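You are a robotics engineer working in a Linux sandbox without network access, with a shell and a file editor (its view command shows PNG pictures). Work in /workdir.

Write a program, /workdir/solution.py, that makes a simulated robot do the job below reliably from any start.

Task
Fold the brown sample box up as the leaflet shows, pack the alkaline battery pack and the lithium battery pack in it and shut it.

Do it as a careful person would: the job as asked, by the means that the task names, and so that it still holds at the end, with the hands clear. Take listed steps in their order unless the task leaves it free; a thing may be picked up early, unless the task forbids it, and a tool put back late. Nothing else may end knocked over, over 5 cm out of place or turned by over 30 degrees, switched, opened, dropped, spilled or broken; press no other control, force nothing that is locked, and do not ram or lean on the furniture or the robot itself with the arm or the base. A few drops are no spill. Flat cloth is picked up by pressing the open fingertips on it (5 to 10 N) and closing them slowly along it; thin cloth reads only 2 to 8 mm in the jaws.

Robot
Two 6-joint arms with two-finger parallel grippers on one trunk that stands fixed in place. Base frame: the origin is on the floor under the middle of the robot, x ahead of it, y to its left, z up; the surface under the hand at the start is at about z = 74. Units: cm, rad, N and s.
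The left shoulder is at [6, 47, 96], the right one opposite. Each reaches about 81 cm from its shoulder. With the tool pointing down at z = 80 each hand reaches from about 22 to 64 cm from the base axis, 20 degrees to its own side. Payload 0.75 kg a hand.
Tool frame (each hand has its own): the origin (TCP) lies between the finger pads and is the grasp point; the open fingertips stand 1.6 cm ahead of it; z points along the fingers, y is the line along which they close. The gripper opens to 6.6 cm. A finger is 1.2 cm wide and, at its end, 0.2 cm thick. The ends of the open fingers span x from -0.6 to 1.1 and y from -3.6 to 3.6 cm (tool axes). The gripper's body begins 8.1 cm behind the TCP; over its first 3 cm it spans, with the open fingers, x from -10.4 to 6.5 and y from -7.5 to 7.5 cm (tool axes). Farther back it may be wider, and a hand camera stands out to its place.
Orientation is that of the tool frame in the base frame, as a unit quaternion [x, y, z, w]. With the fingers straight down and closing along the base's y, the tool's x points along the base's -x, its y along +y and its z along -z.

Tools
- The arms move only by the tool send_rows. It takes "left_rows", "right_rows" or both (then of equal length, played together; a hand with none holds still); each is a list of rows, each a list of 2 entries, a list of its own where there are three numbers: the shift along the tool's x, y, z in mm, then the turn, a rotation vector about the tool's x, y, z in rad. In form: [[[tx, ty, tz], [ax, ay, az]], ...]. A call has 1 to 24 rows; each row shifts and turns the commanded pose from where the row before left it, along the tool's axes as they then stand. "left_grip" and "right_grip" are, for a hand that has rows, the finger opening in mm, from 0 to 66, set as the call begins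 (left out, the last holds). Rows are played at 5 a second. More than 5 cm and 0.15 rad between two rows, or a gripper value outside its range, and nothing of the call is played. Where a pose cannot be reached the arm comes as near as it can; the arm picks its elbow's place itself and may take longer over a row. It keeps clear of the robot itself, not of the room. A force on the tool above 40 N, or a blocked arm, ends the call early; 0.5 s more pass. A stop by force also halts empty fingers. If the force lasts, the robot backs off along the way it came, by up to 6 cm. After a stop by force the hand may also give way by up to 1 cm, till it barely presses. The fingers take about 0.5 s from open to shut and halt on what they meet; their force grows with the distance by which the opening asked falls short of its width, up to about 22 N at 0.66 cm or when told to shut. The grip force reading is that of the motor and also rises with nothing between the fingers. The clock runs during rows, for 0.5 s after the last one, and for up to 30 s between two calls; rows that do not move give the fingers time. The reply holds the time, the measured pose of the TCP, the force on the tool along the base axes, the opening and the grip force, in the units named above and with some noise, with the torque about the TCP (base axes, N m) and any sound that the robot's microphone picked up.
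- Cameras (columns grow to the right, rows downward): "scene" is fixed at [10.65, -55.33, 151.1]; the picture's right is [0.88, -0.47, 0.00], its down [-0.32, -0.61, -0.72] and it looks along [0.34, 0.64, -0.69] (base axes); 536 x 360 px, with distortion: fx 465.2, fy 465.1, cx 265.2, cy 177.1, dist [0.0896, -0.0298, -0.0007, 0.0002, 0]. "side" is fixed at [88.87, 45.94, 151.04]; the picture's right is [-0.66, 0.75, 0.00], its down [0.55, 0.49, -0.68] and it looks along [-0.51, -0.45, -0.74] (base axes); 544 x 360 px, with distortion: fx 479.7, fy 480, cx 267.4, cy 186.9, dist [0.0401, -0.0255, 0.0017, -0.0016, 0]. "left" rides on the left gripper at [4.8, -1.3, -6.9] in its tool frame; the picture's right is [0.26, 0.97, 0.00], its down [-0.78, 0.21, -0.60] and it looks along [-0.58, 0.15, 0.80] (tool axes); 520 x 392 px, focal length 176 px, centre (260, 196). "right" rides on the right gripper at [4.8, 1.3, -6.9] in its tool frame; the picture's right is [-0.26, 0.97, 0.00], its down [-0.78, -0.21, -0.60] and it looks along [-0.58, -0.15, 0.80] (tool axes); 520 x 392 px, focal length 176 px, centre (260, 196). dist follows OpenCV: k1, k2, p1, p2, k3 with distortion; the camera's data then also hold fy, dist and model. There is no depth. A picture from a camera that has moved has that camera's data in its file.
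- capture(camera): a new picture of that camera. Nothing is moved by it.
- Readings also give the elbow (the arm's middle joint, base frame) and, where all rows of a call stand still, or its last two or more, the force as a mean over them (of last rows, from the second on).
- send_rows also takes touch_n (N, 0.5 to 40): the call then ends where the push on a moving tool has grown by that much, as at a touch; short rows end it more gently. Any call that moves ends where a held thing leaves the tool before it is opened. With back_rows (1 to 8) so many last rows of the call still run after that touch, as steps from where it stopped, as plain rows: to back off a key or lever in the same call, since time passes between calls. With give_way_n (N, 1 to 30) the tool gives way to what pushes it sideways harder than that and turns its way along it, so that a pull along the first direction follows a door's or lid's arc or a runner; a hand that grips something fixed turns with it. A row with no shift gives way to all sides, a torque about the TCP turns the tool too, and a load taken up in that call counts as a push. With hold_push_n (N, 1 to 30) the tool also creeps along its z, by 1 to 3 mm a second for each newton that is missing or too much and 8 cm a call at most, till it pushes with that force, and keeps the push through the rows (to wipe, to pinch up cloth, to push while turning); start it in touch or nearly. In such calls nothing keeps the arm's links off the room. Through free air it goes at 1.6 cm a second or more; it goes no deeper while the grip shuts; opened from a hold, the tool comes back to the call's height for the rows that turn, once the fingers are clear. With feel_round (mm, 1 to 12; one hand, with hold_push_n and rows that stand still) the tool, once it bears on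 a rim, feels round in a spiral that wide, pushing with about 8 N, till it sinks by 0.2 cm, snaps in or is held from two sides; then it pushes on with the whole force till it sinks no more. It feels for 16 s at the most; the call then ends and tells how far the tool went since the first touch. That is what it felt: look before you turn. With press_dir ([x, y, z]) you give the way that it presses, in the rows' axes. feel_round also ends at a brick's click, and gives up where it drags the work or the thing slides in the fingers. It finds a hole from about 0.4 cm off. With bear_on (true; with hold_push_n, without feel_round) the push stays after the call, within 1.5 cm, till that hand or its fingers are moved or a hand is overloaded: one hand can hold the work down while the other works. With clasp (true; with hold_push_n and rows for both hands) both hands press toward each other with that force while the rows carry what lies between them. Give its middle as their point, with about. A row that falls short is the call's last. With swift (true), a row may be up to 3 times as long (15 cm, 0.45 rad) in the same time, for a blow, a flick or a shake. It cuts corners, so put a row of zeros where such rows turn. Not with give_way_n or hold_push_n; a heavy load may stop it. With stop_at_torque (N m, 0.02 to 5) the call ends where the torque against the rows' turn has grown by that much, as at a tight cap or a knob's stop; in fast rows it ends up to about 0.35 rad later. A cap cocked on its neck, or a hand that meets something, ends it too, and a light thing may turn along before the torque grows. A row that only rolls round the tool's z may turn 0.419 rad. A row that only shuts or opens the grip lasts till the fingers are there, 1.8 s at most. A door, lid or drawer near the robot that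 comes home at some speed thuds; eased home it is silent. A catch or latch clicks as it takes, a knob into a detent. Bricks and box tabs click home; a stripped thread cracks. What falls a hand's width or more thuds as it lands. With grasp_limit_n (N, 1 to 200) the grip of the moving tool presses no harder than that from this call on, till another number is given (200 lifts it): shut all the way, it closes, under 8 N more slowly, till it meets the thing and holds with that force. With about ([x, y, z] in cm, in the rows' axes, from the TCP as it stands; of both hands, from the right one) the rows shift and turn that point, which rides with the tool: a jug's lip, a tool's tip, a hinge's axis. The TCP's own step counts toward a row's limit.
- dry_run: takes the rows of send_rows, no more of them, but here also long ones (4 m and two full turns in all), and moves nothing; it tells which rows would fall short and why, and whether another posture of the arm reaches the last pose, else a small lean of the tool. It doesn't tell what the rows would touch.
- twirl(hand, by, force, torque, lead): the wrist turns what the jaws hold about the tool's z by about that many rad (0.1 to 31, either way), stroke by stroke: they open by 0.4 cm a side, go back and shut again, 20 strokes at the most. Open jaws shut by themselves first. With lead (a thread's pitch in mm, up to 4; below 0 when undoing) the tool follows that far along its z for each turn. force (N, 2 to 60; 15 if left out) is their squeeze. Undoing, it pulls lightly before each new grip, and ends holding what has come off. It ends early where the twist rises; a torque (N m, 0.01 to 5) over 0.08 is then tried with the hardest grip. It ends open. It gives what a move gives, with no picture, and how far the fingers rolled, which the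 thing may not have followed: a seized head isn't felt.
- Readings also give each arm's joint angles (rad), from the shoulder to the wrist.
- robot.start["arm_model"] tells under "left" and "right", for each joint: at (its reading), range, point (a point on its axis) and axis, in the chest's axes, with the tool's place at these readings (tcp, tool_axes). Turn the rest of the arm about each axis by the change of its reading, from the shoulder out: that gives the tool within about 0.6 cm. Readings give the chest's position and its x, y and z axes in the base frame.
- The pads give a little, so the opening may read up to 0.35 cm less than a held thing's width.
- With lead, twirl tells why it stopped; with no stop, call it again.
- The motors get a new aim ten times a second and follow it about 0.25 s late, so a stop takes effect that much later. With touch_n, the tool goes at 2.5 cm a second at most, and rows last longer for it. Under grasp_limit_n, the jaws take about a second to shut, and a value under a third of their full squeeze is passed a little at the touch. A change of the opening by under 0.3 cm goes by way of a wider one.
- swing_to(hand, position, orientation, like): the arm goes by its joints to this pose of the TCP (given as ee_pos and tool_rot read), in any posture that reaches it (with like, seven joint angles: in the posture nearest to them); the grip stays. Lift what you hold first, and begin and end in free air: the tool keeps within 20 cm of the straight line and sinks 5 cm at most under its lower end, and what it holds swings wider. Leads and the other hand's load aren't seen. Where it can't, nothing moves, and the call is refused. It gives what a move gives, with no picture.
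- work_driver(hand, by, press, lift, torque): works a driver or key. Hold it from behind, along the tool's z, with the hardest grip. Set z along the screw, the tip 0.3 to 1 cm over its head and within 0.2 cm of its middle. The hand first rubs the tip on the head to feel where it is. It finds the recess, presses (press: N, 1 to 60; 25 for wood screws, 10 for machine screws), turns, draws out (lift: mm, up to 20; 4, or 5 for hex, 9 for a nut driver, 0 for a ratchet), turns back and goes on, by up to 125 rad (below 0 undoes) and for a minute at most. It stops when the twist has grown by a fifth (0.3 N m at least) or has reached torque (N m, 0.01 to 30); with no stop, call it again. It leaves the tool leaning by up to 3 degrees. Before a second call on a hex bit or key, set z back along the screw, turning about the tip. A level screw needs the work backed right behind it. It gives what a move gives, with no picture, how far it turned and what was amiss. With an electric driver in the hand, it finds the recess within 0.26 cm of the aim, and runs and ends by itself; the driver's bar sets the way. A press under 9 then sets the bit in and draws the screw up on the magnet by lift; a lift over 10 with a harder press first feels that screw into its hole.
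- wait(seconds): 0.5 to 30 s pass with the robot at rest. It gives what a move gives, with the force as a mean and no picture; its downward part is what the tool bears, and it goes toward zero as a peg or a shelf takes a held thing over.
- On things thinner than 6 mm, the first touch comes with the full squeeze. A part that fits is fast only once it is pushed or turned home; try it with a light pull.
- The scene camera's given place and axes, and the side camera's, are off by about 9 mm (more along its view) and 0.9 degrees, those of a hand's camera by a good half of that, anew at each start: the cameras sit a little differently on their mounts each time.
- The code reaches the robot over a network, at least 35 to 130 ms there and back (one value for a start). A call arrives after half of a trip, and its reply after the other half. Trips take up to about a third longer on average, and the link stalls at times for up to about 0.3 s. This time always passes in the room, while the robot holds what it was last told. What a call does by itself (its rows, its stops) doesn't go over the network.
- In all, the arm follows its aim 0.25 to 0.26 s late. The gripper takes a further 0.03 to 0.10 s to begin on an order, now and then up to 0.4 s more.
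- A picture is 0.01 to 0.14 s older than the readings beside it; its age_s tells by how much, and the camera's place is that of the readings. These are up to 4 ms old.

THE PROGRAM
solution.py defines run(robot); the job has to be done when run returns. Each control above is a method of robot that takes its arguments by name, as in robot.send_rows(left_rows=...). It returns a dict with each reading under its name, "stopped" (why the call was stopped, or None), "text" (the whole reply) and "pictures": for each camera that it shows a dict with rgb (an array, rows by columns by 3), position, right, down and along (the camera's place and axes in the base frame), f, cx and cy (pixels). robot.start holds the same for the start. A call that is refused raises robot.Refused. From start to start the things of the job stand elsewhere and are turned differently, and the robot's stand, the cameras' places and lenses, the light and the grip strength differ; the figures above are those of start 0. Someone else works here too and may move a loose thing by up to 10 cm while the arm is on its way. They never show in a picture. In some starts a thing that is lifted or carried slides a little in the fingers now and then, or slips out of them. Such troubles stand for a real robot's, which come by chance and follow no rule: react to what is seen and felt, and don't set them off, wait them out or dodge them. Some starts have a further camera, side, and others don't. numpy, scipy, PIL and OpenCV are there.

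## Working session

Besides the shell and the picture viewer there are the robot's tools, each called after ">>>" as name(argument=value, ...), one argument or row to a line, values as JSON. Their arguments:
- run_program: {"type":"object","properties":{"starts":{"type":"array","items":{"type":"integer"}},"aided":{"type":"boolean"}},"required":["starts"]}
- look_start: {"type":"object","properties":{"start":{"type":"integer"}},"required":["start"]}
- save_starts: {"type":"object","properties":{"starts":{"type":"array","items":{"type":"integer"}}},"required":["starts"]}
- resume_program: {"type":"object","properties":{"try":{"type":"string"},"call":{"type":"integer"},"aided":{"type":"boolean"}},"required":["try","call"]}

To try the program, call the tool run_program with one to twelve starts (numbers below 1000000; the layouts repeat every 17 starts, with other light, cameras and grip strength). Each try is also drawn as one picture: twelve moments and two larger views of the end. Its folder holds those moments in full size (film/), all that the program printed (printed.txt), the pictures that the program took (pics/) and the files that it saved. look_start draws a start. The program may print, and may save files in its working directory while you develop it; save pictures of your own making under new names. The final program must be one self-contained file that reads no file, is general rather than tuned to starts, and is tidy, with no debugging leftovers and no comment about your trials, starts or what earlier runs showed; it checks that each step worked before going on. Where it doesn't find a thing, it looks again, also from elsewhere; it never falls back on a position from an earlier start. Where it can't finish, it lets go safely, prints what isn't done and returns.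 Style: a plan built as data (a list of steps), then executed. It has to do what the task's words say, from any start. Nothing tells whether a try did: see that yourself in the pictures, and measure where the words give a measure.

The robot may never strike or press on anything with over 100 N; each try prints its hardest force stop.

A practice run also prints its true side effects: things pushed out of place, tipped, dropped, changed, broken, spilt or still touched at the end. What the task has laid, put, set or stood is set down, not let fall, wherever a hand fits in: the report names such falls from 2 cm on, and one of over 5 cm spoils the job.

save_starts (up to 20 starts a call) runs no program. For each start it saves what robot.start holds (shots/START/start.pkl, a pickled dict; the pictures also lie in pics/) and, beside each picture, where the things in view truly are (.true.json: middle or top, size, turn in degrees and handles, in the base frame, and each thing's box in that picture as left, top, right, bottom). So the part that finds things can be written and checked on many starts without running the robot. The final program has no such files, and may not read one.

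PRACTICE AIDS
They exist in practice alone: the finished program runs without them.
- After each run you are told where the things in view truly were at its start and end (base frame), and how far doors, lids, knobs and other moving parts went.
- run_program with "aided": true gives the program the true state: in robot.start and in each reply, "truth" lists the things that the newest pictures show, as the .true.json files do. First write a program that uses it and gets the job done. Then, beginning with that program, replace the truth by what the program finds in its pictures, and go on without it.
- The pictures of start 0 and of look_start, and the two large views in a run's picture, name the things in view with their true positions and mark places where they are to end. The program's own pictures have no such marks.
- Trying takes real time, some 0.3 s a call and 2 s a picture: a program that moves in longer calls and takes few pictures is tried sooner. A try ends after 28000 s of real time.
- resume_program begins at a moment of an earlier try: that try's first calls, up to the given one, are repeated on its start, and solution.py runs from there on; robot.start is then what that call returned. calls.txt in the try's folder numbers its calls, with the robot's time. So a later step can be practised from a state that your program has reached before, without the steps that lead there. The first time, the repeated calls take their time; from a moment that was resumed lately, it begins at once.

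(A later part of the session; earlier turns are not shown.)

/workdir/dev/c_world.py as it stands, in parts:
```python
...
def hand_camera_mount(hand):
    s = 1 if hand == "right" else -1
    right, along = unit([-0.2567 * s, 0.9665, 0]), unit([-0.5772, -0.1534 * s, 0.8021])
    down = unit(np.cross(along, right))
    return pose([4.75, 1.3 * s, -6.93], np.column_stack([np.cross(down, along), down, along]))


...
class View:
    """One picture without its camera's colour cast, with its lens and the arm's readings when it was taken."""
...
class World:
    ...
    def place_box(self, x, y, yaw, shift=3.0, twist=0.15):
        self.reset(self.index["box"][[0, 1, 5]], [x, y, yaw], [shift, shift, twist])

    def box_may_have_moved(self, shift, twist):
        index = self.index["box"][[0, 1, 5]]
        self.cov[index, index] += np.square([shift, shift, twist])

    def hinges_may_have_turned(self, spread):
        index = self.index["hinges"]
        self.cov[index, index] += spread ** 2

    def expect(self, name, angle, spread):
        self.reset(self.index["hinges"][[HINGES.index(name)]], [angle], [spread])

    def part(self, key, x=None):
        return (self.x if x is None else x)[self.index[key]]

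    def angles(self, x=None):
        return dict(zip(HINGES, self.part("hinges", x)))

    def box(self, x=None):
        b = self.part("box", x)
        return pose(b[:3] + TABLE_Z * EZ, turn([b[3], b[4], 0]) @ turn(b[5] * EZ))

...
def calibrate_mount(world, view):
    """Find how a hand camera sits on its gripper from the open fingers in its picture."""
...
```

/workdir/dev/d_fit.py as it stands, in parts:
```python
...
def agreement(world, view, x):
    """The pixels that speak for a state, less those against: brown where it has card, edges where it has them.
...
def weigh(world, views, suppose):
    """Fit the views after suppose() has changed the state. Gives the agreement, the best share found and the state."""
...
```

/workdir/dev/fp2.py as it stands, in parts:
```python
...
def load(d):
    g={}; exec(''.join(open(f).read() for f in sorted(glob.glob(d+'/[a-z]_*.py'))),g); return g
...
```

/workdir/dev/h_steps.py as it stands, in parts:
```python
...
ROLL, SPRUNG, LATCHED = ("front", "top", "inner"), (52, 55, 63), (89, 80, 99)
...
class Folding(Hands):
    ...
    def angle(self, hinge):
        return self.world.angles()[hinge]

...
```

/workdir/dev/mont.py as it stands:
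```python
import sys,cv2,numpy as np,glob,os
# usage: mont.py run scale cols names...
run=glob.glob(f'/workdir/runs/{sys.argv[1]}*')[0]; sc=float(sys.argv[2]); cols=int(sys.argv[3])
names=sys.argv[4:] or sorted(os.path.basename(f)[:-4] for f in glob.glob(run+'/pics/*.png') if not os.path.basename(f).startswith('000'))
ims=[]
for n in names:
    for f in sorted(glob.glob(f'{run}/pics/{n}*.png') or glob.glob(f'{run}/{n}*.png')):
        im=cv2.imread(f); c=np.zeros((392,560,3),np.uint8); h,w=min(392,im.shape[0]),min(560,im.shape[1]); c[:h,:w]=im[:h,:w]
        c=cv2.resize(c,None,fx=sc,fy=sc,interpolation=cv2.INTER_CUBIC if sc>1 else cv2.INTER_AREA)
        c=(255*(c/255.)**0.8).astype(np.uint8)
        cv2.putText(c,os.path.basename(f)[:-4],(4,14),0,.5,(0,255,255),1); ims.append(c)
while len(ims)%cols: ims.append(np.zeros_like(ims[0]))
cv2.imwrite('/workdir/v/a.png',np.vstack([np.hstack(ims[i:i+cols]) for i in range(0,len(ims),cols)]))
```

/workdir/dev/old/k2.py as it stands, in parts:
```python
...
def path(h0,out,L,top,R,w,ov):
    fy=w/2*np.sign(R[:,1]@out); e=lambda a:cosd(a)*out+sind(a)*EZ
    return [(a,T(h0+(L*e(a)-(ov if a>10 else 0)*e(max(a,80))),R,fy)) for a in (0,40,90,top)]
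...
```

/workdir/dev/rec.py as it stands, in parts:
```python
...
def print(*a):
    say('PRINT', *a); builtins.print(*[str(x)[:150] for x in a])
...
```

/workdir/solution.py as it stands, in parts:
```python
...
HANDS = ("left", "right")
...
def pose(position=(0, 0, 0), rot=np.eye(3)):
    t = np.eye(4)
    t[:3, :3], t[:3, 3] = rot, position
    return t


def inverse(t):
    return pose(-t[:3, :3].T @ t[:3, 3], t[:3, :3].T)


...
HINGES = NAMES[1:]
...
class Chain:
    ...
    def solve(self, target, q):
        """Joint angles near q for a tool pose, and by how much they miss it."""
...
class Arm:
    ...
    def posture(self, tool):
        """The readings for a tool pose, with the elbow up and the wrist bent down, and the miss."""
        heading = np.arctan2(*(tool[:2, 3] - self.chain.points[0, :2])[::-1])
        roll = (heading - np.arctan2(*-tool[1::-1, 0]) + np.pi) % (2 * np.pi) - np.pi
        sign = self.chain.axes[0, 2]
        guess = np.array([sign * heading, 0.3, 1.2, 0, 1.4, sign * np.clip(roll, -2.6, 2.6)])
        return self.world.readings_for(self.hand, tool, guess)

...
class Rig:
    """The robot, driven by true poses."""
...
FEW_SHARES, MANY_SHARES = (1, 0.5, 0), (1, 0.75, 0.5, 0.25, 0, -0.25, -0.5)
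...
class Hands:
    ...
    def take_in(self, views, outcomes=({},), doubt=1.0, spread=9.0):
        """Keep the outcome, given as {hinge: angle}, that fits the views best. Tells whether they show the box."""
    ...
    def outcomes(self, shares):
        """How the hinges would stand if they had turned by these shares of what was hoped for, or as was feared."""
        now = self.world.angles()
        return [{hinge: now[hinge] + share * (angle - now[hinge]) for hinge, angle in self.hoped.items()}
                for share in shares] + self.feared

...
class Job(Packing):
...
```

View /workdir/v/b.png

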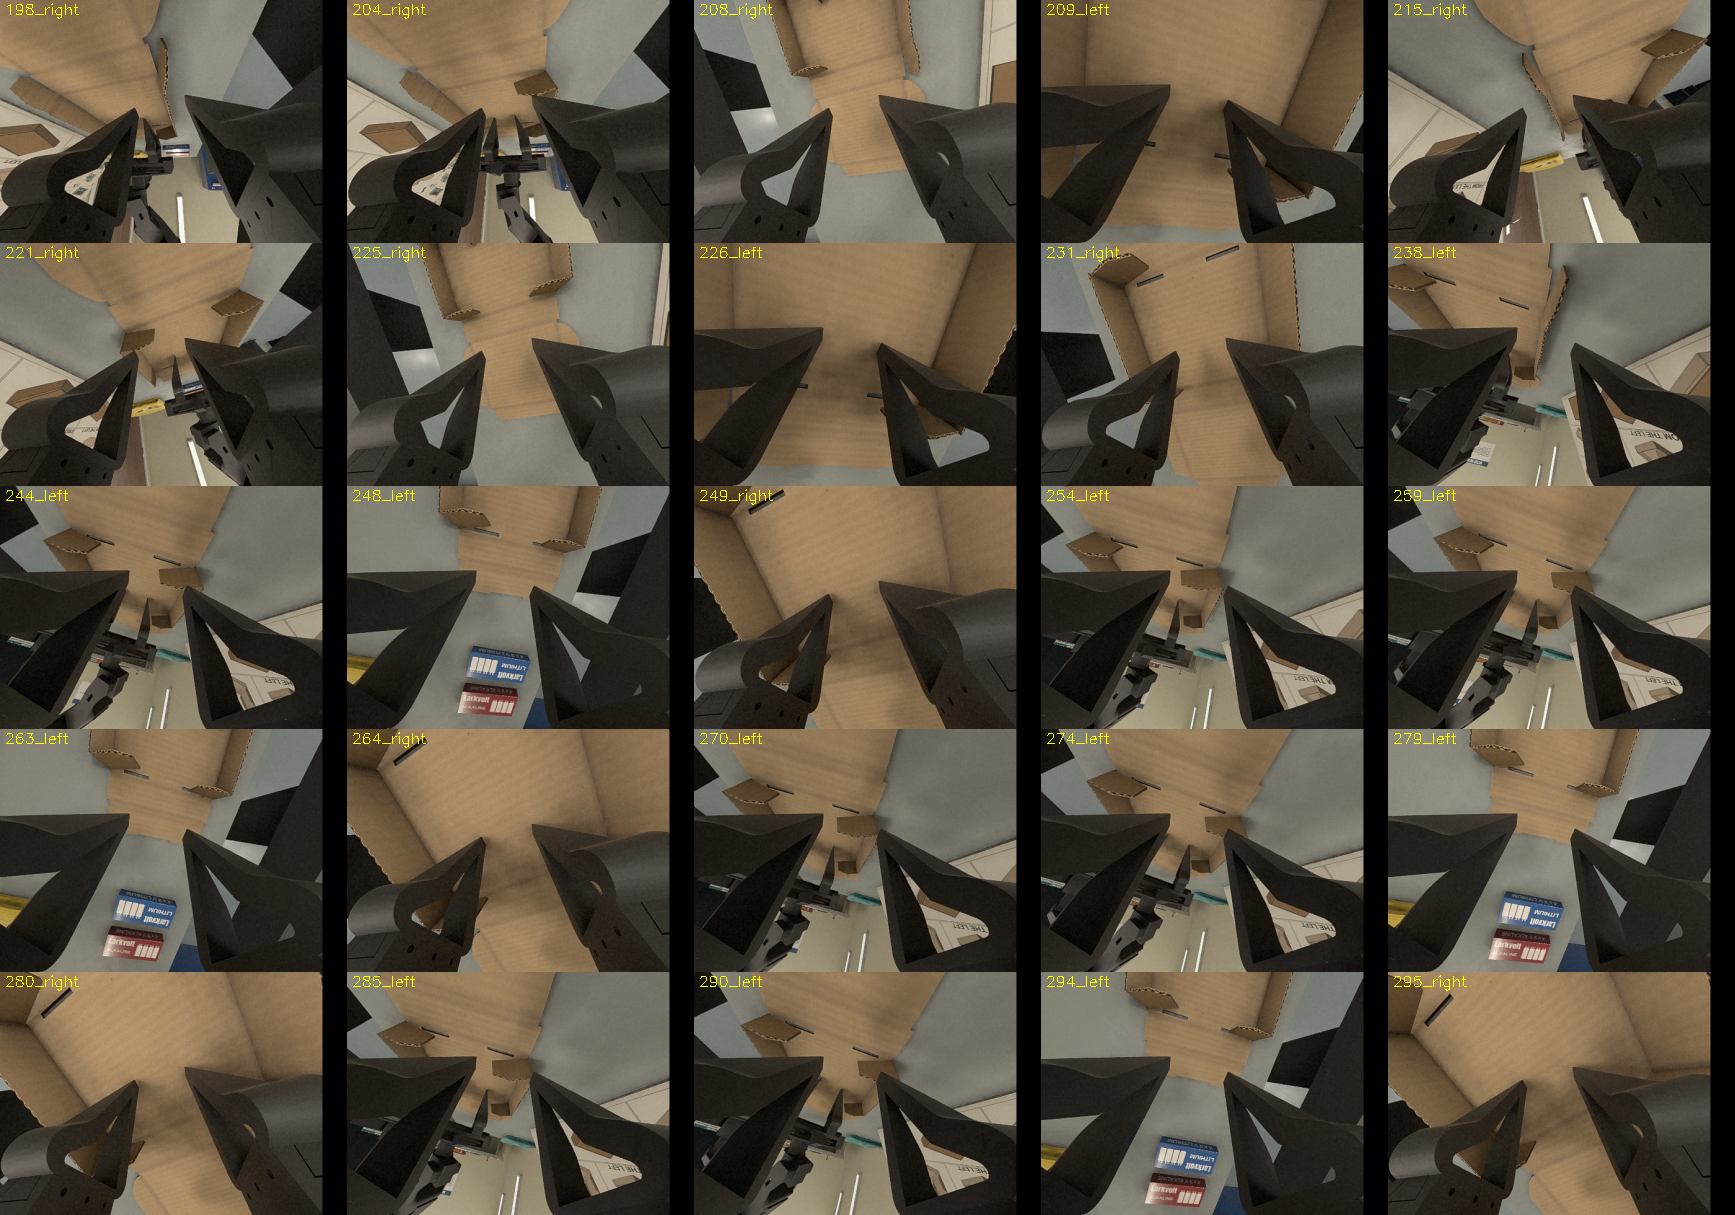

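View /workdir/v/a.png

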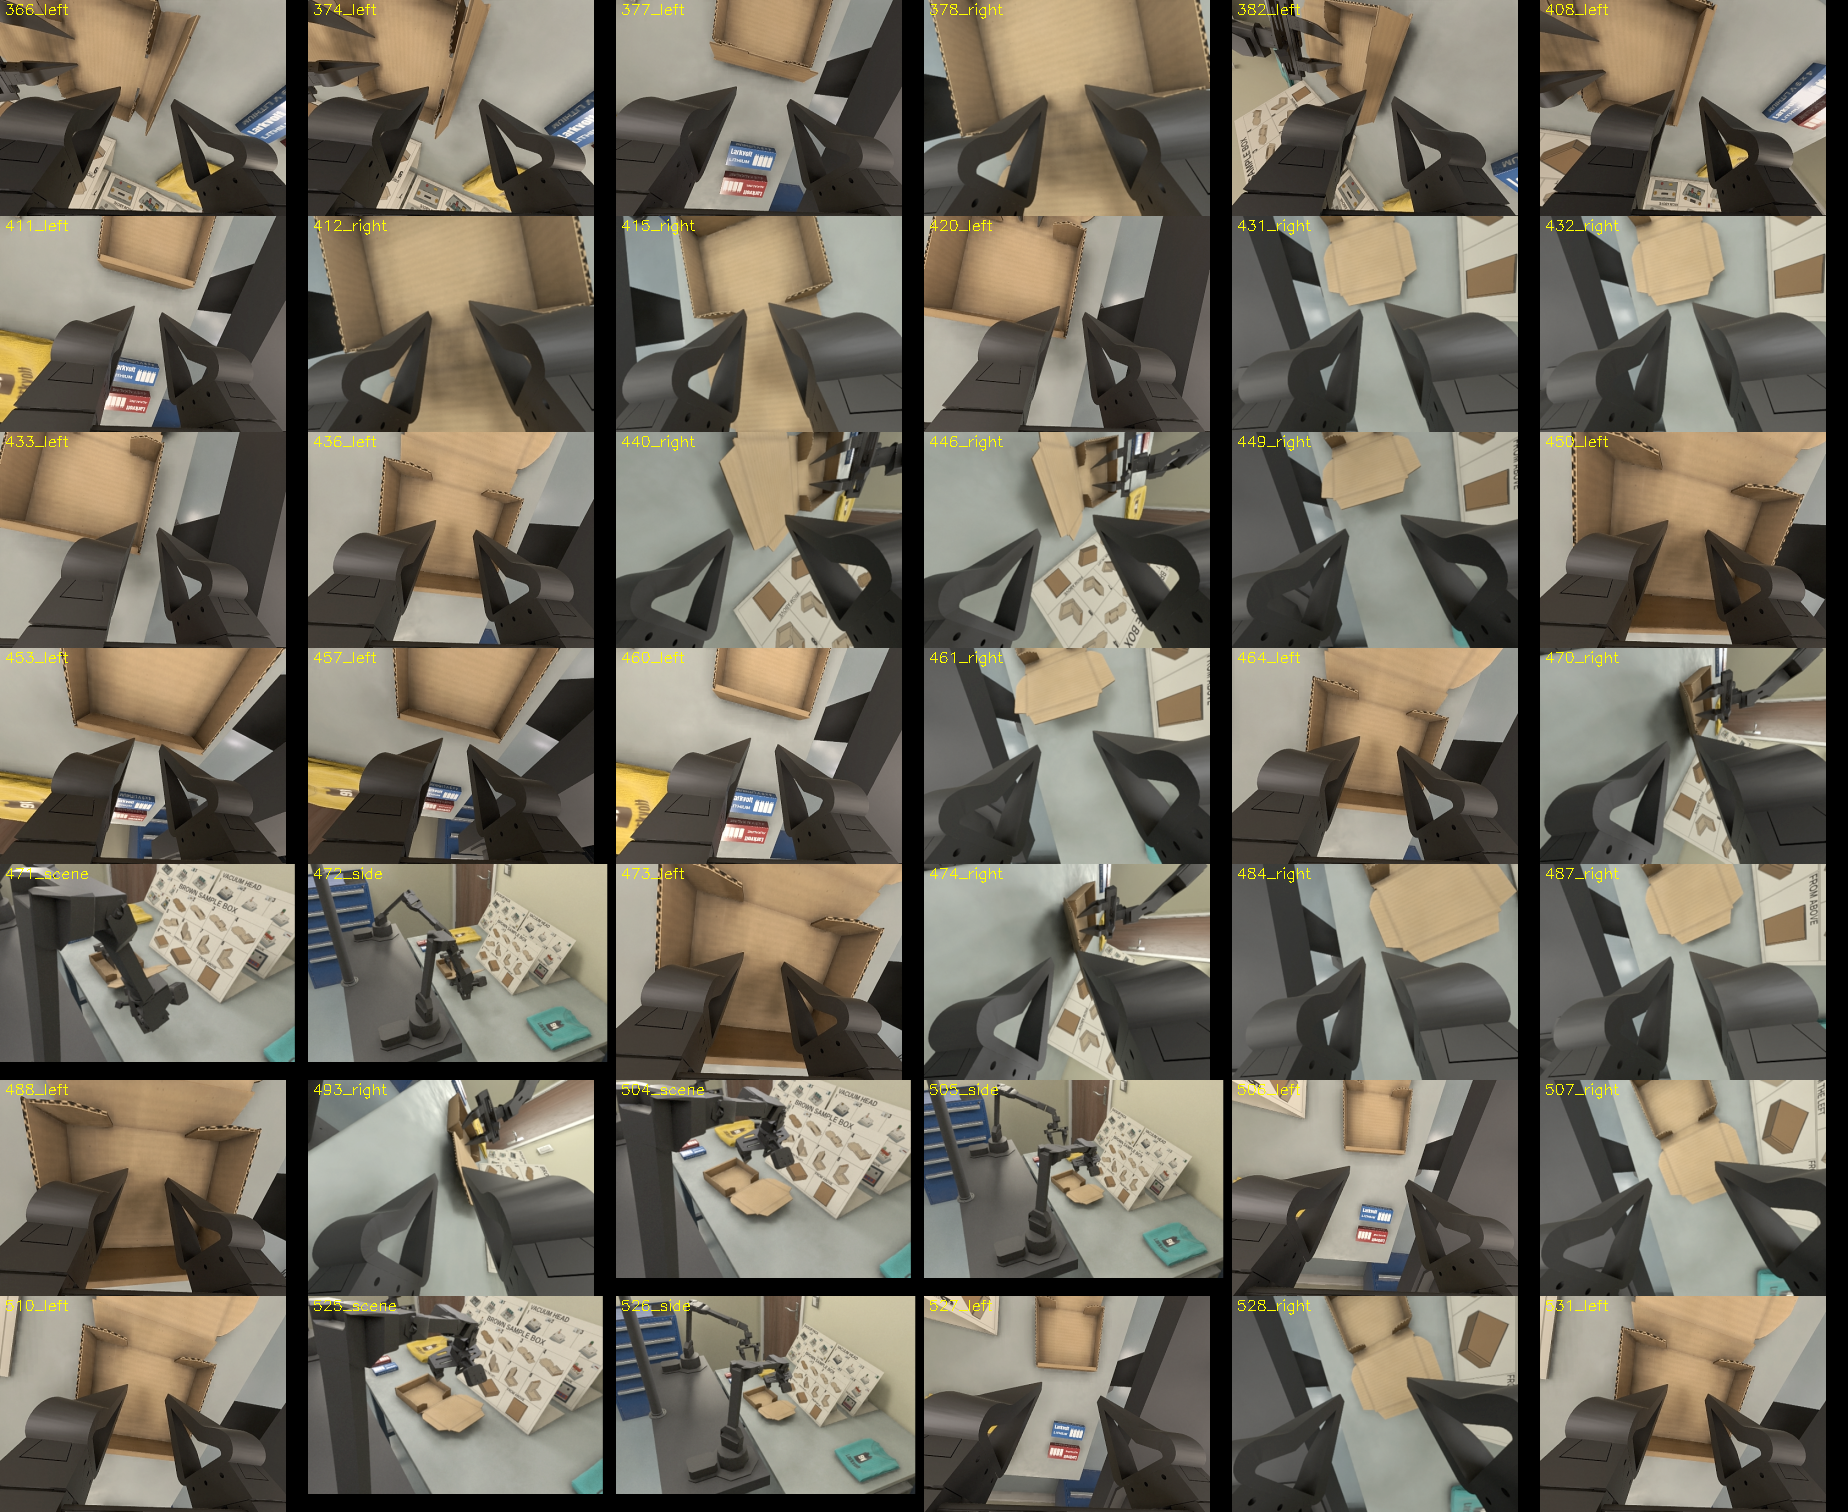

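```bash
cd /workdir; sed -n '48,62p' dev/h_steps.py; sed -n '/^class View/,/^def /p' dev/c_world.py dev/d_fit.py | head -70; sed -n '/^class World/,/^class /p' dev/c_world.py | head -130; sed -n '/^def weigh/,/^def /p' dev/d_fit.py; cat runs/078_start132/pics/254_left.json | head -c 600; echo
python - <<'E'
import json,numpy as np,glob
np.set_printoptions(precision=2,suppress=True)
for r,ns in (('078_start132',['238_left','254_left','270_left','285_left']),('078_start164',['470_right','493_right'])):
    for n in ns:
        j=json.load(open(f'runs/{r}/pics/{n}.json')); print(r,n,j['position'],j['along'])
E
```

```text
    def varied(self, *values):
        return values[self.attempt % len(values)]

    def stands(self, least, *parts):
        """Whether these parts together have turned far enough; after each attempt a little less will do."""
        total = sum(self.angle(part if part in PANELS and isinstance(part, str) else self.named(*part)) for part in parts)
        return total >= least * (1 - 0.025 * self.attempt)

    def lies_at_bench(self):
        miss = gap(self.world.box(), self.bench(self.room[FLAT]))
        return np.linalg.norm(miss[:2]) < 1.8 and abs(miss[5]) < 0.06

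    def bring(self):
        """Draw the box to its place with a fingertip of each hand."""
class View:
    """One picture without its camera's colour cast, with its lens and the arm's readings when it was taken."""

    def __init__(self, camera, picture, cast, joints, widths):
        self.camera, self.lens, self.joints, self.widths = camera, picture, joints, widths
        red, blue = colour_cast(picture["rgb"], cast)
        self.rgb = ((picture["rgb"] + 6.0) * np.exp([-red, 0, blue]) - 6).clip(0).astype(np.float32)
        self.size = np.array(self.rgb.shape[1::-1])
        self.grey = gaussian_filter(self.rgb.mean(2), 0.7)
        self.warmth = gaussian_filter(self.rgb[..., 0] - self.rgb[..., 2], 0.7)
        self.brownness = self.warmth / (self.grey + 10)
        self.tint = tints(self.rgb)

    def coloured(self, colour):
        """The pixels of a colour, told by their tints."""
        a, b = self.tint[..., 0], self.tint[..., 1]
        if colour == "brown":
            return (a + b > 0.27) & (a > 0.1) & (a < 0.55) & (b > 0.1) & (b < 0.65)
        return a - 1.5 * np.maximum(b, 0) > 0.2 if colour == "red" else (b < -0.17) & (a < 0.03)

    def pixels(self, points):
        """Pixels of points that are given in the camera's frame."""
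        lens = self.lens
        depth = np.maximum(points[..., 2], 0.3)
        x, y = points[..., 0] / depth, points[..., 1] / depth
        if "dist" in lens:
            k1, k2, p1, p2, k3 = lens["dist"]
            r = np.minimum(x * x + y * y, 1.5)
            g = 1 + r * (k1 + r * (k2 + r * k3))
            x, y = x * g + 2 * p1 * x * y + p2 * (r + 2 * x * x), y * g + p1 * (r + 2 * y * y) + 2 * p2 * x * y
        return np.stack([lens["cx"] + lens["f"] * x, lens["cy"] + lens.get("fy", lens["f"]) * y], -1)

    def rays(self, pixels):
        centre, focal = [self.lens["cx"], self.lens["cy"]], self.lens["f"]
        rays = np.c_[(pixels - centre) / focal, np.ones(len(pixels))]
        rays[:, :2] += (pixels - self.pixels(rays)) / focal
        return rays

    def inside(self, pixels, margin=3):
        return ((pixels > margin) & (pixels < self.size - 1 - margin)).all(-1)


def sample(image, pixels):
class World:
    """A Kalman filter over the arms' and cameras' errors, the box's pose and its hinges; and the packs' poses."""

    def __init__(self, start):
        self.chains = {hand: Chain(start, hand) for hand in HANDS}
        self.fixed = {name: pose(p["position"], Rotation.from_matrix(
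            np.column_stack([p["right"], p["down"], p["along"]])).as_matrix())
            for name, p in start["pictures"].items() if name not in HANDS}
        spreads = {"box": [5, 5, 0.15, 0.001, 0.001, 0.3], "hinges": [0.2] * len(HINGES),
                   "jitter": [0.05] * 3 + [0.002] * 3}
        for hand in HANDS:
            spreads[hand, "offsets"] = [0.025, 0.02, 0.02, 0.05, 0.04, 0.05]
            spreads[hand, "sag"] = [1e-4, 0.015, 0.015, 0.02, 0.02, 1e-4]
            spreads[hand] = [0.4, 0.4, 0.6] + [0.007] * 3
        for name in self.fixed:
            spreads[name] = [0.7, 0.7, 1.2] + [0.012] * 3
        ends = np.cumsum([len(s) for s in spreads.values()])
        self.index = {key: np.arange(end - len(s), end) for (key, s), end in zip(spreads.items(), ends)}
        self.spreads, self.packs, self.stowed = spreads, {}, {}
        self.x = np.zeros(ends[-1])
        self.cov = np.diag(np.concatenate(list(spreads.values())) ** 2)

    def reset(self, index, values, spreads):
        self.x[index] = values
        self.cov[index, :] = self.cov[:, index] = 0
        self.cov[index, index] = np.square(spreads)

    def place_box(self, x, y, yaw, shift=3.0, twist=0.15):
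        self.reset(self.index["box"][[0, 1, 5]], [x, y, yaw], [shift, shift, twist])

    def box_may_have_moved(self, shift, twist):
        index = self.index["box"][[0, 1, 5]]
        self.cov[index, index] += np.square([shift, shift, twist])

    def hinges_may_have_turned(self, spread):
        index = self.index["hinges"]
        self.cov[index, index] += spread ** 2

    def expect(self, name, angle, spread):
        self.reset(self.index["hinges"][[HINGES.index(name)]], [angle], [spread])

    def part(self, key, x=None):
        return (self.x if x is None else x)[self.index[key]]

    def angles(self, x=None):
        return dict(zip(HINGES, self.part("hinges", x)))

    def box(self, x=None):
        b = self.part("box", x)
        return pose(b[:3] + TABLE_Z * EZ, turn([b[3], b[4], 0]) @ turn(b[5] * EZ))

    def joint_errors(self, hand, q, x=None):
        return self.part((hand, "offsets"), x) + self.part((hand, "sag"), x) * self.chains[hand].weight_levers(q)

    def tool(self, hand, q, x=None):
        """Where the tool truly is at these readings."""
        return self.chains[hand].forward(q + self.joint_errors(hand, q, x))

    def readings_for(self, hand, target, q):
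        """The readings, near q, at which the tool truly is at target, and the miss."""
        errors = self.joint_errors(hand, q)
        true, miss = self.chains[hand].solve(target, q + errors)
        return true - self.joint_errors(hand, true - errors), miss

    def mount(self, hand, x=None):
        return hand_camera_mount(hand) @ nudge(self.part(hand, x))

    def camera(self, view, x=None):
        name = view.camera
        if name in HANDS:
            t = self.tool(name, view.joints[name], x) @ self.mount(name, x)
        else:
            t = self.fixed[name] @ nudge(self.part(name, x))
        return t @ nudge(self.part("jitter", x))

    def step(self, x, jac, residuals, weights):
        """One Gauss-Newton step from x, with the filter's state as the prior."""
        info = jac.T @ (jac * weights[:, None])
        cov = np.linalg.solve(np.eye(len(x)) + self.cov @ info, self.cov)
        return self.x + cov @ (info @ (x - self.x) - jac.T @ (weights * residuals)), (cov + cov.T) / 2


def finger_edges(width):
    """Points on the fingers' outline as the hand camera sees it, their tangents, and a point within."""
    points, tangents, within = [], [], []
    for s in (1, -1):
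        near = np.array([TIP_X + TIP_HALF, s * (width / 2 - 0.04), TIP_Z])
        far = near - 2 * TIP_HALF * EX
        up_near, up_far = np.array([0.189, s * 0.477, -1]), np.array([-0.332, s * 0.084, -1])
        for a, b in ((0.8 * near + 0.2 * far, 0.2 * near + 0.8 * far), (near + 0.3 * up_near, near + 2.2 * up_near),
                     (far + 0.3 * up_far, far + 2.8 * up_far)):
            points += list(np.linspace(a, b, 10))
            tangents += [b - a] * 10
            within += [(near + far + up_near + up_far) / 2] * 10
    return np.array(points), np.array(tangents), np.array(within)


def edge_normals(view, to_camera, points, tangents, outward):
    """Pixels of edge points, and the edges' normals in the picture."""
    pixels = view.pixels(apply(to_camera, points))
    along = view.pixels(apply(to_camera, points + 0.02 * tangents)) - pixels
    normals = along[:, ::-1] * [1, -1] / (np.linalg.norm(along, axis=1)[:, None] + 1e-9)
    out = view.pixels(apply(to_camera, points + 0.02 * outward)) - pixels
    return pixels, normals * np.where((out * normals).sum(1) < 0, -1, 1)[:, None]


def calibrate_mount(world, view):
    """Find how a hand camera sits on its gripper from the open fingers in its picture."""
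    hand = view.camera
    points, tangents, within = finger_edges(view.widths[hand])
    light = gaussian_filter(view.rgb.max(2), 0.6)
    shade = np.log(light + 25)
    to_camera = inverse(hand_camera_mount(hand))
    _, normals = edge_normals(view, to_camera, points, tangents, points - within)
    sideways = np.arange(-1.6, 1.6, 0.08)
    shifts = np.stack(np.meshgrid(sideways, sideways, np.arange(-2, 2.1, 0.25)), -1).reshape(-1, 3)
    pixels = view.pixels(apply(to_camera, points) - shifts[:, None])
    contrast = sample(shade, pixels + 2.5 * normals) - sample(shade, pixels - 2.5 * normals)
    x = world.x.copy()
    x[world.index[hand][:3]] = shifts[np.minimum(contrast, 0.5).mean(1).argmax()]
    for reach in (6, 4, 3, 2, 2):
        pixels, normals = edge_normals(view, inverse(world.mount(hand, x)), points, tangents, points - within)
        offsets = np.arange(-reach, reach + 0.01, 0.1)
        line = pixels[:, None] + normals[:, None] * offsets[:, None]
        rise = sample(light, line + normals[:, None]) - sample(light, line - normals[:, None])
        miss = -offsets[rise.argmax(1)]
        jac = np.zeros((len(points), len(x)))
        for i in world.index[hand]:
            moved = view.pixels(apply(inverse(world.mount(hand, x + 1e-4 * (np.arange(len(x)) == i))), points))
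            jac[:, i] = ((moved - pixels) * normals).sum(1) / 1e-4
def weigh(world, views, suppose):
    """Fit the views after suppose() has changed the state. Gives the agreement, the best share found and the state."""
    kept = world.x.copy(), world.cov.copy()
    suppose()
    total, best = 0.0, 0.0
    for view in views:
        x, cov, share = fit_box(world, view)
        total, best = total + agreement(world, view, x), max(best, share)
        if share > 0.4:
            world.x, world.cov = x, cov
    state, (world.x, world.cov) = (world.x, world.cov), kept
    return total, best, state


# ---------------------------------------------------------------- searching the table

CELL = 0.5
MAP = np.stack(np.meshgrid(np.arange(5, 80, CELL), np.arange(-70, 70, CELL), indexing="ij"), -1)
PACK = np.array([10.8, 5.0, 1.9])
PACK_CORNERS = np.array([(x, y, z) for z in (1, -1) for x, y in ((1, 1), (1, -1), (-1, -1), (-1, 1))]) * PACK / 2


def from_above(world, view, colour, height):
{"position": [43.43, 18.85, 86.24], "right": [0.9842, 0.1015, -0.1452], "down": [0.1761, -0.4692, 0.8653], "along": [0.0197, -0.8772, -0.4797], "f": 175.9, "cx": 260.0, "cy": 196.0, "age_s": 0.073}
078_start132 238_left [46.98, 17.66, 86.09] [0.0155, -0.8748, -0.4842]
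078_start132 254_left [43.43, 18.85, 86.24] [0.0197, -0.8772, -0.4797]
078_start132 270_left [43.09, 18.53, 85.92] [0.0091, -0.8747, -0.4844]
078_start132 285_left [42.95, 18.17, 86.08] [0.0115, -0.8763, -0.4816]
078_start164 470_right [24.71, -30.84, 89.41] [0.7291, 0.5338, -0.4285]
078_start164 493_right [24.0, -31.72, 83.69] [0.6667, 0.5785, -0.47]
```

```bash
cd /workdir; ls shots | tr '\n' ' '; echo; sed -n '/^def fit_box/,/^def weigh/p' dev/c_world.py dev/d_fit.py; cat > dev/off.py <<'E'
import sys, json, pickle, glob, cv2, os
sys.path.insert(0, '/workdir')
from solution import *
np.set_printoptions(precision=2, suppress=True, linewidth=200)
def short(h): return {'front': 'F', 'top': 'T', 'inner': 'I', 'back': 'B', 'lid': 'L', 'flap': 'P'}[h] if isinstance(h, str) else h[0][0] + ''.join('+' if k > 0 else '-' for k in h[1:])
def brief(A): return ' '.join('%s:%.0f' % (short(h), A[h]) for h in HINGES if abs(A.get(h, 0)) > 2.5)
def pic(run, n):
    p = json.load(open(f'/workdir/runs/{run}/pics/{n}.json')); p['rgb'] = cv2.imread(f'/workdir/runs/{run}/pics/{n}.png')[..., ::-1].copy(); return p
class Off:
    def __init__(s, run, shot):
        st = pickle.load(open(f'/workdir/shots/{shot}/start.pkl', 'rb')); s.run = run
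        st['pictures'] = {os.path.basename(f)[4:-4]: pic(run, os.path.basename(f)[:-4]) for f in glob.glob(f'/workdir/runs/{run}/pics/000_*.png')}
        class R: start = st
        s.rig = Rig(R); s.job = Job(s.rig); s.w = s.rig.world
        for h in HANDS: calibrate_mount(s.w, s.view('000_' + h, 6.6))
    def view(s, n, width=4.5):
        c = n.split('_')[1]; p = pic(s.run, n); J = dict(s.rig.joints)
        if c in HANDS:
            cam = pose(p['position'], Rotation.from_matrix(np.column_stack([p['right'], p['down'], p['along']])).as_matrix())
            tool = cam @ inverse(hand_camera_mount(c)); arm = s.rig.arms[c]
            q0, _ = arm.posture(tool); q, miss = arm.chain.solve(tool, q0); J[c] = q; s.rig.joints = J
        return View(c, p, s.rig.casts[c], J, {h: width for h in HANDS})
    def tell(s, t): b = s.w.part('box'); print(t, b[:3], round(np.degrees(b[5]), 1), brief(s.w.angles()))
E
cat > dev/off1.py <<'E'
from off import *
o = Off('078_start132', sorted(os.listdir('/workdir/shots'), key=lambda n: (int(n) % 17 != 13, n))[0]); w, job = o.w, o.job
w.place_box(37.3, -0.5, np.radians(-176), 0.6, 0.03)
for h, a in {('side', 1): 77, ('side', -1): 80, ('ear', 1, -1): 88, ('ear', 1, 1): 90, ('ear', -1, 1): 90, ('ear', -1, -1): -20}.items(): w.expect(h, a, 5)
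for n in ('225_right', '226_left', '221_right', '231_right', '238_left'):
    ok = job.take_in([o.view(n)]); o.tell(n + str(ok))
for ns, look in ((('248_left', '249_right', '244_left'), '254_left'), (('263_left', '264_right', '259_left'), '270_left')):
    V = [o.view(n) for n in ns]; job.hoped = {('ear', -1, -1): 88, ('side', -1): 78}
    for out in job.outcomes(MANY_SHARES[:5]):
        def suppose():
            w.box_may_have_moved(0.8, 0.04); w.hinges_may_have_turned(2)
            for h, a in out.items(): w.expect(h, a, 9)
        t, sh, st = weigh(w, V, suppose); print('  ', brief(out), '->', round(t, 3), round(sh, 2), w.part('box', st[0])[:3], brief(w.angles(st[0])), [round(agreement(w, v, st[0]), 3) for v in V])
    job.take_in(V, job.outcomes(FEW_SHARES), 2.0); o.tell('check'); job.take_in([o.view(look)]); o.tell('look')
E
cd dev; timeout 100 python off1.py
```

```text
0 1 10 11 112 12 13 14 15 16 2 3 4 5 6 7 8 9 95 
def fit_box(world, view, x=None):
    """Fit the model to a picture. Gives the state, its covariance and the share of the edges that were found."""
    world.reset(world.index["jitter"], 0, world.spreads["jitter"])
    mask = covered(world, view, world.packs.values())
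    x = world.x.copy() if x is None else x
    cov, share = world.cov, 0.0
    for limit in (30, 24, 16, 10, 6, 4, 3, 2.5):
        edges = Edges(world, view, x, mask)
        if len(edges.points) < 25:
            return x, cov, 0.0
        jac = edges.jacobian(world, x)
        doubt = np.sqrt(np.einsum("ni,ij,nj->n", jac, world.cov, jac))
        reach = np.clip(2.5 * doubt, 2.5, limit)
        offsets = np.arange(-limit, limit + 0.01, 0.25)
        strength = np.minimum(edges.strength(offsets), np.inf if limit < 8 else 4)
        strength = strength * (np.abs(offsets) <= reach[:, None]) * (1 - 0.4 * (offsets / reach[:, None]) ** 2 * (limit > 4))
        miss = -offsets[strength.argmax(1)]
        found = (strength.max(1) > 1) & (np.abs(miss) < reach - 0.2) & ((edges.kind == OUTLINE) | (reach < 8))
        spread = np.hypot(1.2, 0.15 * view.lens["f"] / edges.depth) * np.where(edges.kind == OUTLINE, 1, 1.5)
        residuals = miss
        for _ in range(3):
            weights = found / spread ** 2 / (1 + (residuals / np.maximum(reach / 4, 0.8)) ** 2)
            new, cov = world.step(x, jac, miss, weights)
            residuals = miss + jac @ (new - x)
        x = new
        sure = edges.kind == OUTLINE
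        share = (found & (np.abs(residuals) < 1.5))[sure].sum() / max(sure.sum(), 20)
    return x, cov, share


def agreement(world, view, x):
    """The pixels that speak for a state, less those against: brown where it has card, edges where it has them.

    What is close to the camera counts for no more than it would at 15 cm."""
    mask = covered(world, view, world.packs.values())
    edges = Edges(world, view, x, mask)
    back = inverse(edges.to_camera)
    pixels = np.stack(np.meshgrid(*[np.arange(2, size, 4) for size in view.size]), -1).reshape(-1, 2)
    pixels = pixels[(sample(mask, pixels) == 0) & (sample(view.grey, pixels) > 25)]
    panel, depth = first_hit(edges.poses, back[:3, 3], apply(back, view.rays(pixels)))
    brown = sample(view.coloured("brown").astype(np.uint8), pixels) > 0
    found = edges.strength(np.arange(-1.5, 1.6, 0.5)).max(1, initial=0) > 1
    areas = 16 * (panel >= 0) * np.minimum(depth / 15, 1) ** 2
    lengths = np.array([6, 2, 3])[edges.kind] * edges.lengths * np.minimum(edges.depth / 15, 1)
    return areas @ np.where(brown, 1, -1) + lengths @ np.where(found, 1, -1)


def weigh(world, views, suppose):
225_rightTrue [37.5  -0.07 -0.01] -175.9 s+:75 e++:91 e+-:88 s-:73 e-+:91 e--:-20
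226_leftFalse [37.5  -0.07 -0.01] -175.9 s+:75 e++:91 e+-:88 s-:73 e-+:91 e--:-20
221_rightTrue [38.    0.05 -0.01] -176.2 s+:75 e++:91 e+-:88 s-:72 e-+:91 e--:-20
231_rightTrue [37.91  0.21 -0.02] -176.0 s+:75 e++:91 e+-:88 s-:72 e-+:90 e--:-20
238_leftTrue [37.7   0.65 -0.04] -177.2 s+:75 e++:91 e+-:89 s-:71 e-+:90 e--:-14
   s-:78 e--:88 -> 110721.605 0.83 [36.86  0.46 -0.01] s+:75 e++:91 e+-:90 s-:68 e-+:91 e--:86 [np.float64(35428.69), np.float64(46441.148), np.float64(29317.664)]
   s-:76 e--:62 -> 110941.462 0.82 [36.86  0.49 -0.01] s+:75 e++:91 e+-:90 s-:67 e-+:91 e--:63 [np.float64(36000.599), np.float64(46450.48), np.float64(29201.178)]
   s-:75 e--:37 -> 110980.299 0.85 [36.86  0.48 -0.01] s+:75 e++:91 e+-:90 s-:68 e-+:91 e--:51 [np.float64(35341.091), np.float64(46510.73), np.float64(29540.016)]
   s-:73 e--:11 -> 108497.504 0.81 [36.85  0.5  -0.01] s+:75 e++:91 e+-:90 s-:67 e-+:91 e--:15 [np.float64(34041.747), np.float64(46501.212), np.float64(28554.964)]
   s-:71 e--:-14 -> 106701.663 0.76 [36.86  0.49 -0.01] s+:75 e++:91 e+-:90 s-:67 e-+:91 e--:-15 [np.float64(33301.523), np.float64(46481.339), np.float64(27408.495)]
check [36.86  0.48 -0.01] -173.5 s+:75 e++:91 e+-:90 s-:68 e-+:91 e--:51
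look [37.38  0.27 -0.01] -174.6 s+:75 e++:91 e+-:90 s-:67 e-+:91 e--:52
   s-:78 e--:88 -> 112214.091 0.84 [37.22  0.19 -0.01] s+:75 e++:91 e+-:90 s-:67 e-+:92 e--:86 [np.float64(35403.707), np.float64(46474.078), np.float64(30350.322)]
   s-:75 e--:79 -> 112202.793 0.85 [37.22  0.19 -0.01] s+:75 e++:91 e+-:90 s-:67 e-+:92 e--:79 [np.float64(35617.653), np.float64(46603.166), np.float64(30209.918)]
   s-:72 e--:70 -> 112167.889 0.84 [37.22  0.2  -0.01] F:3 s+:74 e++:91 e+-:90 s-:67 e-+:92 e--:73 [np.float64(35662.622), np.float64(46584.654), np.float64(30175.721)]
   s-:70 e--:61 -> 112492.674 0.89 [37.22  0.2  -0.01] F:3 s+:74 e++:91 e+-:90 s-:67 e-+:92 e--:63 [np.float64(35815.008), np.float64(46576.366), np.float64(30270.829)]
   s-:67 e--:52 -> 112414.898 0.89 [37.22  0.19 -0.01] F:3 s+:74 e++:91 e+-:90 s-:67 e-+:92 e--:62 [np.float64(35777.527), np.float64(46594.427), np.float64(30238.683)]
check [37.22  0.19 -0.01] -174.0 F:3 s+:74 e++:91 e+-:90 s-:67 e-+:92 e--:62
look [37.35 -0.05 -0.01] -174.9 F:3 s+:75 e++:91 e+-:90 s-:66 e-+:93 e--:62
```

```bash
cd /workdir/dev; cat > off2.py <<'E'
from off import *
o = Off('078_start164', '11'); w, job = o.w, o.job
w.place_box(38, 1.5, np.radians(-178), 1.5, 0.05)
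for h in HINGES:
    if h in ('front','top','inner') or h[0] in ('side','ear'): w.expect(h, 89, 2)
w.expect('back', 10, 5)
for n in ('411_left', '412_right', '415_right', '420_left'):
    ok = job.take_in([o.view(n, 4)]); o.tell(n + str(ok))
job.hoped = {'back': 12}; job.take_in([o.view(n, 2.4) for n in ('432_right', '433_left', '431_right')], job.outcomes(FEW_SHARES), 2.0); o.tell('lever')
for n in ('436_left', '440_right'):
    ok = job.take_in([o.view(n, 4.5)]); o.tell(n + str(ok))
def trial(V, outs, sp=9):
    for out in outs:
        def suppose():
            w.box_may_have_moved(0.8, 0.04); w.hinges_may_have_turned(2)
            for h, a in out.items(): w.expect(h, a, sp)
        t, sh, st = weigh(w, V, suppose); A = w.angles(st[0]); print('  ', brief(out), '->', round(t), round(sh, 2), w.part('box', st[0])[:3], brief({h: A[h] for h in ('back', 'lid', 'flap', ('wing', 1), ('wing', -1))}))
V = [o.view(n, 5.5) for n in ('449_right', '450_left', '446_right')]
job.hoped = {"back": 28, "lid": 8, "flap": 0}
trial(V, job.outcomes(FEW_SHARES) + [{'back': b, 'lid': l, 'flap': 0} for b, l in ((40, -10), (35, 0), (25, 20), (45, 0))])
job.take_in(V, job.outcomes(FEW_SHARES), 2.0); o.tell('raise')
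job.take_in([o.view('453_left', 3)]); o.tell('453')
job.hoped = dict.fromkeys([*ROLL, ("side", 1), ("side", -1)], 90)
job.take_in([o.view('460_left', 3), o.view('461_right', 5.5), o.view('457_left', 3)], job.outcomes(FEW_SHARES), 2.0, 2); o.tell('press')
job.take_in([o.view('464_left', 4.5)]); o.tell('464')
print(job.take_in([o.view('470_right', 2.6)])); o.tell('470')
V = [o.view(n, wd) for n, wd in (('474_right', 2.6), ('473_left', 4.5), ('472_side', 0), ('471_scene', 0))]
trial(V, [{'back': b, 'lid': l, 'flap': 0} for b, l in ((28, 8), (40, -10), (25, 0), (25, 20), (45, 0))])
print(job.take_in(V, doubt=2.5)); o.tell('all')
p = pic(o.run, '470_right'); cam = pose(p['position'], Rotation.from_matrix(np.column_stack([p['right'], p['down'], p['along']])).as_matrix()); t = inverse(w.box()) @ cam @ inverse(hand_camera_mount('right'))
print(t, 'slope', np.degrees(np.arctan2(-t[2, 2], -t[1, 2])))
V = [o.view(n, wd) for n, wd in (('487_right', 1.8), ('488_left', 4.5), ('484_right', 1.8))]
job.hoped = {('wing', 1): 88, 'back': job.angle('back') + 3, 'flap': job.angle('flap') - 3}
trial(V, job.outcomes(FEW_SHARES) + [{'back': b, 'lid': l, 'flap': 0, ('wing', 1): 10} for b, l in ((40, -30), (25, -20), (20, 0))])
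E
timeout 200 python off2.py; cd ..; awk '$1>=395' runs/078_start164/calls.txt | tr '\n' ';' | sed 's/ s send_rows//g'; python dev/mont.py 078_start164 0.9 4 440_right 446_right 449_right 461_right 470_right 471_scene 472_side 484_right; cp v/a.png v/b.png; grep -h -A3 "STEP 20" runs/075_start8[239]/log.txt | cut -c1-150
```

```text
411_leftTrue [37.17  1.79 -0.01] -174.9 F:89 T:89 I:89 B:10 s+:87 e++:89 e+-:89 s-:87 e-+:89 e--:88
412_rightTrue [37.33  1.78 -0.02] -174.3 F:89 T:89 I:89 B:10 s+:87 e++:89 e+-:89 s-:87 e-+:89 e--:88
415_rightTrue [37.09  2.78 -0.01] -174.4 F:89 T:88 I:88 B:10 s+:86 e++:89 e+-:89 s-:87 e-+:90 e--:89
420_leftTrue [37.2   1.82 -0.03] -175.0 F:89 T:89 I:89 B:5 s+:86 e++:89 e+-:88 s-:87 e-+:90 e--:88
lever [36.58  1.74 -0.1 ] -176.3 F:91 T:89 I:89 B:15 L:-3 s+:88 e++:88 e+-:88 s-:87 e-+:89 e--:88
436_leftTrue [37.24  1.36 -0.12] -175.9 F:90 T:88 I:89 B:15 s+:88 e++:89 e+-:88 s-:86 e-+:88 e--:88
440_rightTrue [37.05  1.63 -0.2 ] -177.2 F:89 T:88 I:89 B:14 s+:88 e++:88 e+-:88 s-:86 e-+:89 e--:88
   B:28 L:8 -> 85585 0.96 [36.74  2.01 -0.25] B:32
   B:21 L:3 -> 85593 0.96 [36.75  2.01 -0.25] B:32
   B:14 -> 85600 0.95 [36.75  2.01 -0.25] B:32
   B:40 L:-10 -> 84367 0.95 [36.71  1.97 -0.25] B:34 L:-4
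   B:35 -> 85264 0.96 [36.73  1.99 -0.25] B:33 L:-3
   B:25 L:20 -> 85700 0.95 [36.74  2.01 -0.25] B:32
   B:45 -> 84373 0.96 [36.71  1.98 -0.25] B:34 L:-4
raise [36.75  2.01 -0.25] -177.8 F:90 T:87 I:90 B:32 s+:87 e++:88 e+-:88 s-:86 e-+:87 e--:88
453 [37.01  2.48 -0.24] -177.5 F:90 T:87 I:90 B:32 s+:87 e++:88 e+-:88 s-:85 e-+:87 e--:88
press [36.96  2.05 -0.25] -178.1 F:89 T:87 I:91 B:33 s+:88 e++:89 e+-:84 s-:87 e-+:87 e--:84
464 [36.95  1.8  -0.25] -178.1 F:89 T:86 I:91 B:33 s+:88 e++:89 e+-:84 s-:86 e-+:88 e--:84
False
470 [36.95  1.8  -0.25] -178.1 F:89 T:86 I:91 B:33 s+:88 e++:89 e+-:84 s-:86 e-+:88 e--:84
   B:28 L:8 -> 30503 0.3 [36.95  1.8  -0.25] B:28 L:8
   B:40 L:-10 -> 28707 0.31 [36.95  1.8  -0.25] B:40 L:-10
   B:25 -> 28752 0.27 [36.95  1.8  -0.25] B:25
   B:25 L:20 -> 43565 0.78 [39.98  1.75 -0.32] B:30 L:20
   B:45 -> 40864 0.83 [40.04  1.8  -0.3 ] B:64 L:-21
True
all [40.2   1.91 -0.28] -179.3 F:91 T:87 I:91 B:34 L:-4 P:-3 s+:89 w+:5 e++:90 e+-:84 s-:87 e-+:91 e--:84
[[ 0.97  0.12 -0.19  9.77]
 [-0.1  -0.55 -0.83 27.98]
 [-0.21  0.83 -0.53 11.97]
 [ 0.    0.    0.    1.  ]] slope 32.383428467350264
   B:37 P:-6 w+:88 -> 91684 0.53 [40.59  3.01 -0.28] B:25 L:-6 P:-14 w+:62 w-:3
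   B:35 P:-5 w+:46 -> 95442 0.73 [40.47  3.21 -0.29] B:23 L:-7 P:-12 w+:44 w-:4
   B:34 P:-3 w+:5 -> 99177 0.86 [40.46  3.33 -0.31] B:22 L:-9 P:-11 w+:17 w-:4
   B:40 L:-30 w+:10 -> 102852 0.98 [40.43  3.22 -0.28] B:40 L:-33 P:-3 w+:13
   B:25 L:-20 w+:10 -> 102945 0.98 [40.42  3.25 -0.28] B:38 L:-30 P:-3 w+:15 w-:3
   B:20 w+:10 -> 102675 0.96 [40.43  3.26 -0.28] B:37 L:-29 P:-3 w+:15 w-:3
395 906.6;396 906.8 s capture;397 911.2;398 912.0;399 912.1 s capture;400 912.2 s capture;401 921.8;402 922.8;403 922.8 s capture;404 925.6;405 928.2 s wait;406 930.6;407 930.7 s capture;408 933.1;409 933.9;410 934.0 s capture;411 934.1 s capture;412 940.7;413 941.6;414 941.7 s capture;415 944.8;416 947.4;417 952.6;418 953.9;419 953.9 s capture;420 954.7 s capture;421 954.8 s capture;422 955.0 s capture;423 955.1 s capture;424 958.5;425 959.9;426 965.4;427 966.8;428 968.0;429 969.0;430 974.5 s wait;431 978.0;432 980.1;433 980.2 s capture;434 982.7;435 983.5;436 983.6 s capture;437 983.7 s capture;438 990.5;439 996.0;440 996.7;441 997.5;442 997.5 s capture;443 999.7;444 1001.7;445 1004.1;446 1006.1;447 1006.9 s swing_to;448 1007.7 s swing_to;449 1009.7;450 1015.1;451 1016.5;452 1016.5 s capture;453 1016.7 s capture;454 1016.9 s capture;455 1017.0 s capture;456 1039.3;457 1040.2;458 1040.3 s capture;459 1043.6;460 1045.6;461 1051.0;462 1052.4;463 1053.3;464 1055.3;465 1058.3;466 1060.3;467 1061.1 s swing_to;468 1061.9 s swing_to;469 1063.9;470 1069.4;471 1070.9;472 1071.0 s capture;473 1071.1 s capture;474 1071.2 s capture;475 1071.4 s capture;476 1090.4;477 1091.3;478 1091.4 s capture;479 1094.7;480 1096.7;481 1102.1;482 1103.5;483 1104.4;484 1106.4;485 1109.5;486 1111.5;487 1112.3 s swing_to;488 1113.1 s swing_to;489 1115.1;490 1117.2;491 1118.0 s swing_to;492 1118.8 s swing_to;493 1119.5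;494 1121.6;STEP 20 fold the near wing in attempt 0 #394 t848 38.6 1.7 178 | F:89 T:91 I:88 B:35 s+:90 e++:88 e+-:90 s-:89 e-+:88 e--:89
   BIAS 0.35 0.22 -0.11
   look 0.3 0.4 0.7 err[T:-11 I:10 e+-:-5 e--:-5] #397 t855 38.6 1.7 178 | F:89 T:91 I:88 B:35 s+:90 e++:88 e+-:90 s-:89 e-+:88 e--:89
  l 0.3 2.2 0.5 e -0.1 0.1 -0.0 F -6 7 17 #398 t858 38.7 1.6 178 | F:89 T:91 I:88 B:35 s+:90 e++:88 e+-:90 s-:89 e-+:88 e--:89
--
STEP 20 fold the near wing in attempt 0 #484 t1152 38.8 0.1 -179 | F:89 T:91 I:88 B:34 s+:90 e++:90 e+-:89 s-:89 e-+:90 e--:89
   BIAS 0.06 0.17 0.19
   look -0.5 -0.2 -0.6 err[e+-:5 e--:-6] #487 t1160 38.8 0.1 -179 | F:89 T:91 I:88 B:34 s+:90 e++:90 e+-:89 s-:89 e-+:90 e--:89
  l 0.1 2.2 0.8 e -0.0 -0.1 -0.3 F -6 7 15 #488 t1163 38.7 0.1 -180 | F:89 T:91 I:88 B:34 s+:90 e++:90 e+-:89 s-:89 e-+:90 e--:89
--
STEP 20 fold the near wing in attempt 0 #488 t1134 37.9 2.1 -180 | F:89 T:86 I:93 B:35 s+:90 e++:89 e+-:89 s-:88 e-+:83 e--:90
   BIAS 0.05 -0.26 -0.19
   look -0.5 0.4 0.6 err[T:-7 I:5] #491 t1141 37.9 2.1 -180 | F:89 T:86 I:93 B:35 s+:90 e++:89 e+-:89 s-:88 e-+:83 e--:90
  l 0.0 1.7 0.4 e 0.0 0.2 0.0 F 1 -0 16 #492 t1145 37.8 2.2 -180 | F:89 T:86 I:93 B:35 s+:90 e++:89 e+-:89 s-:88 e-+:83 e--:89
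```

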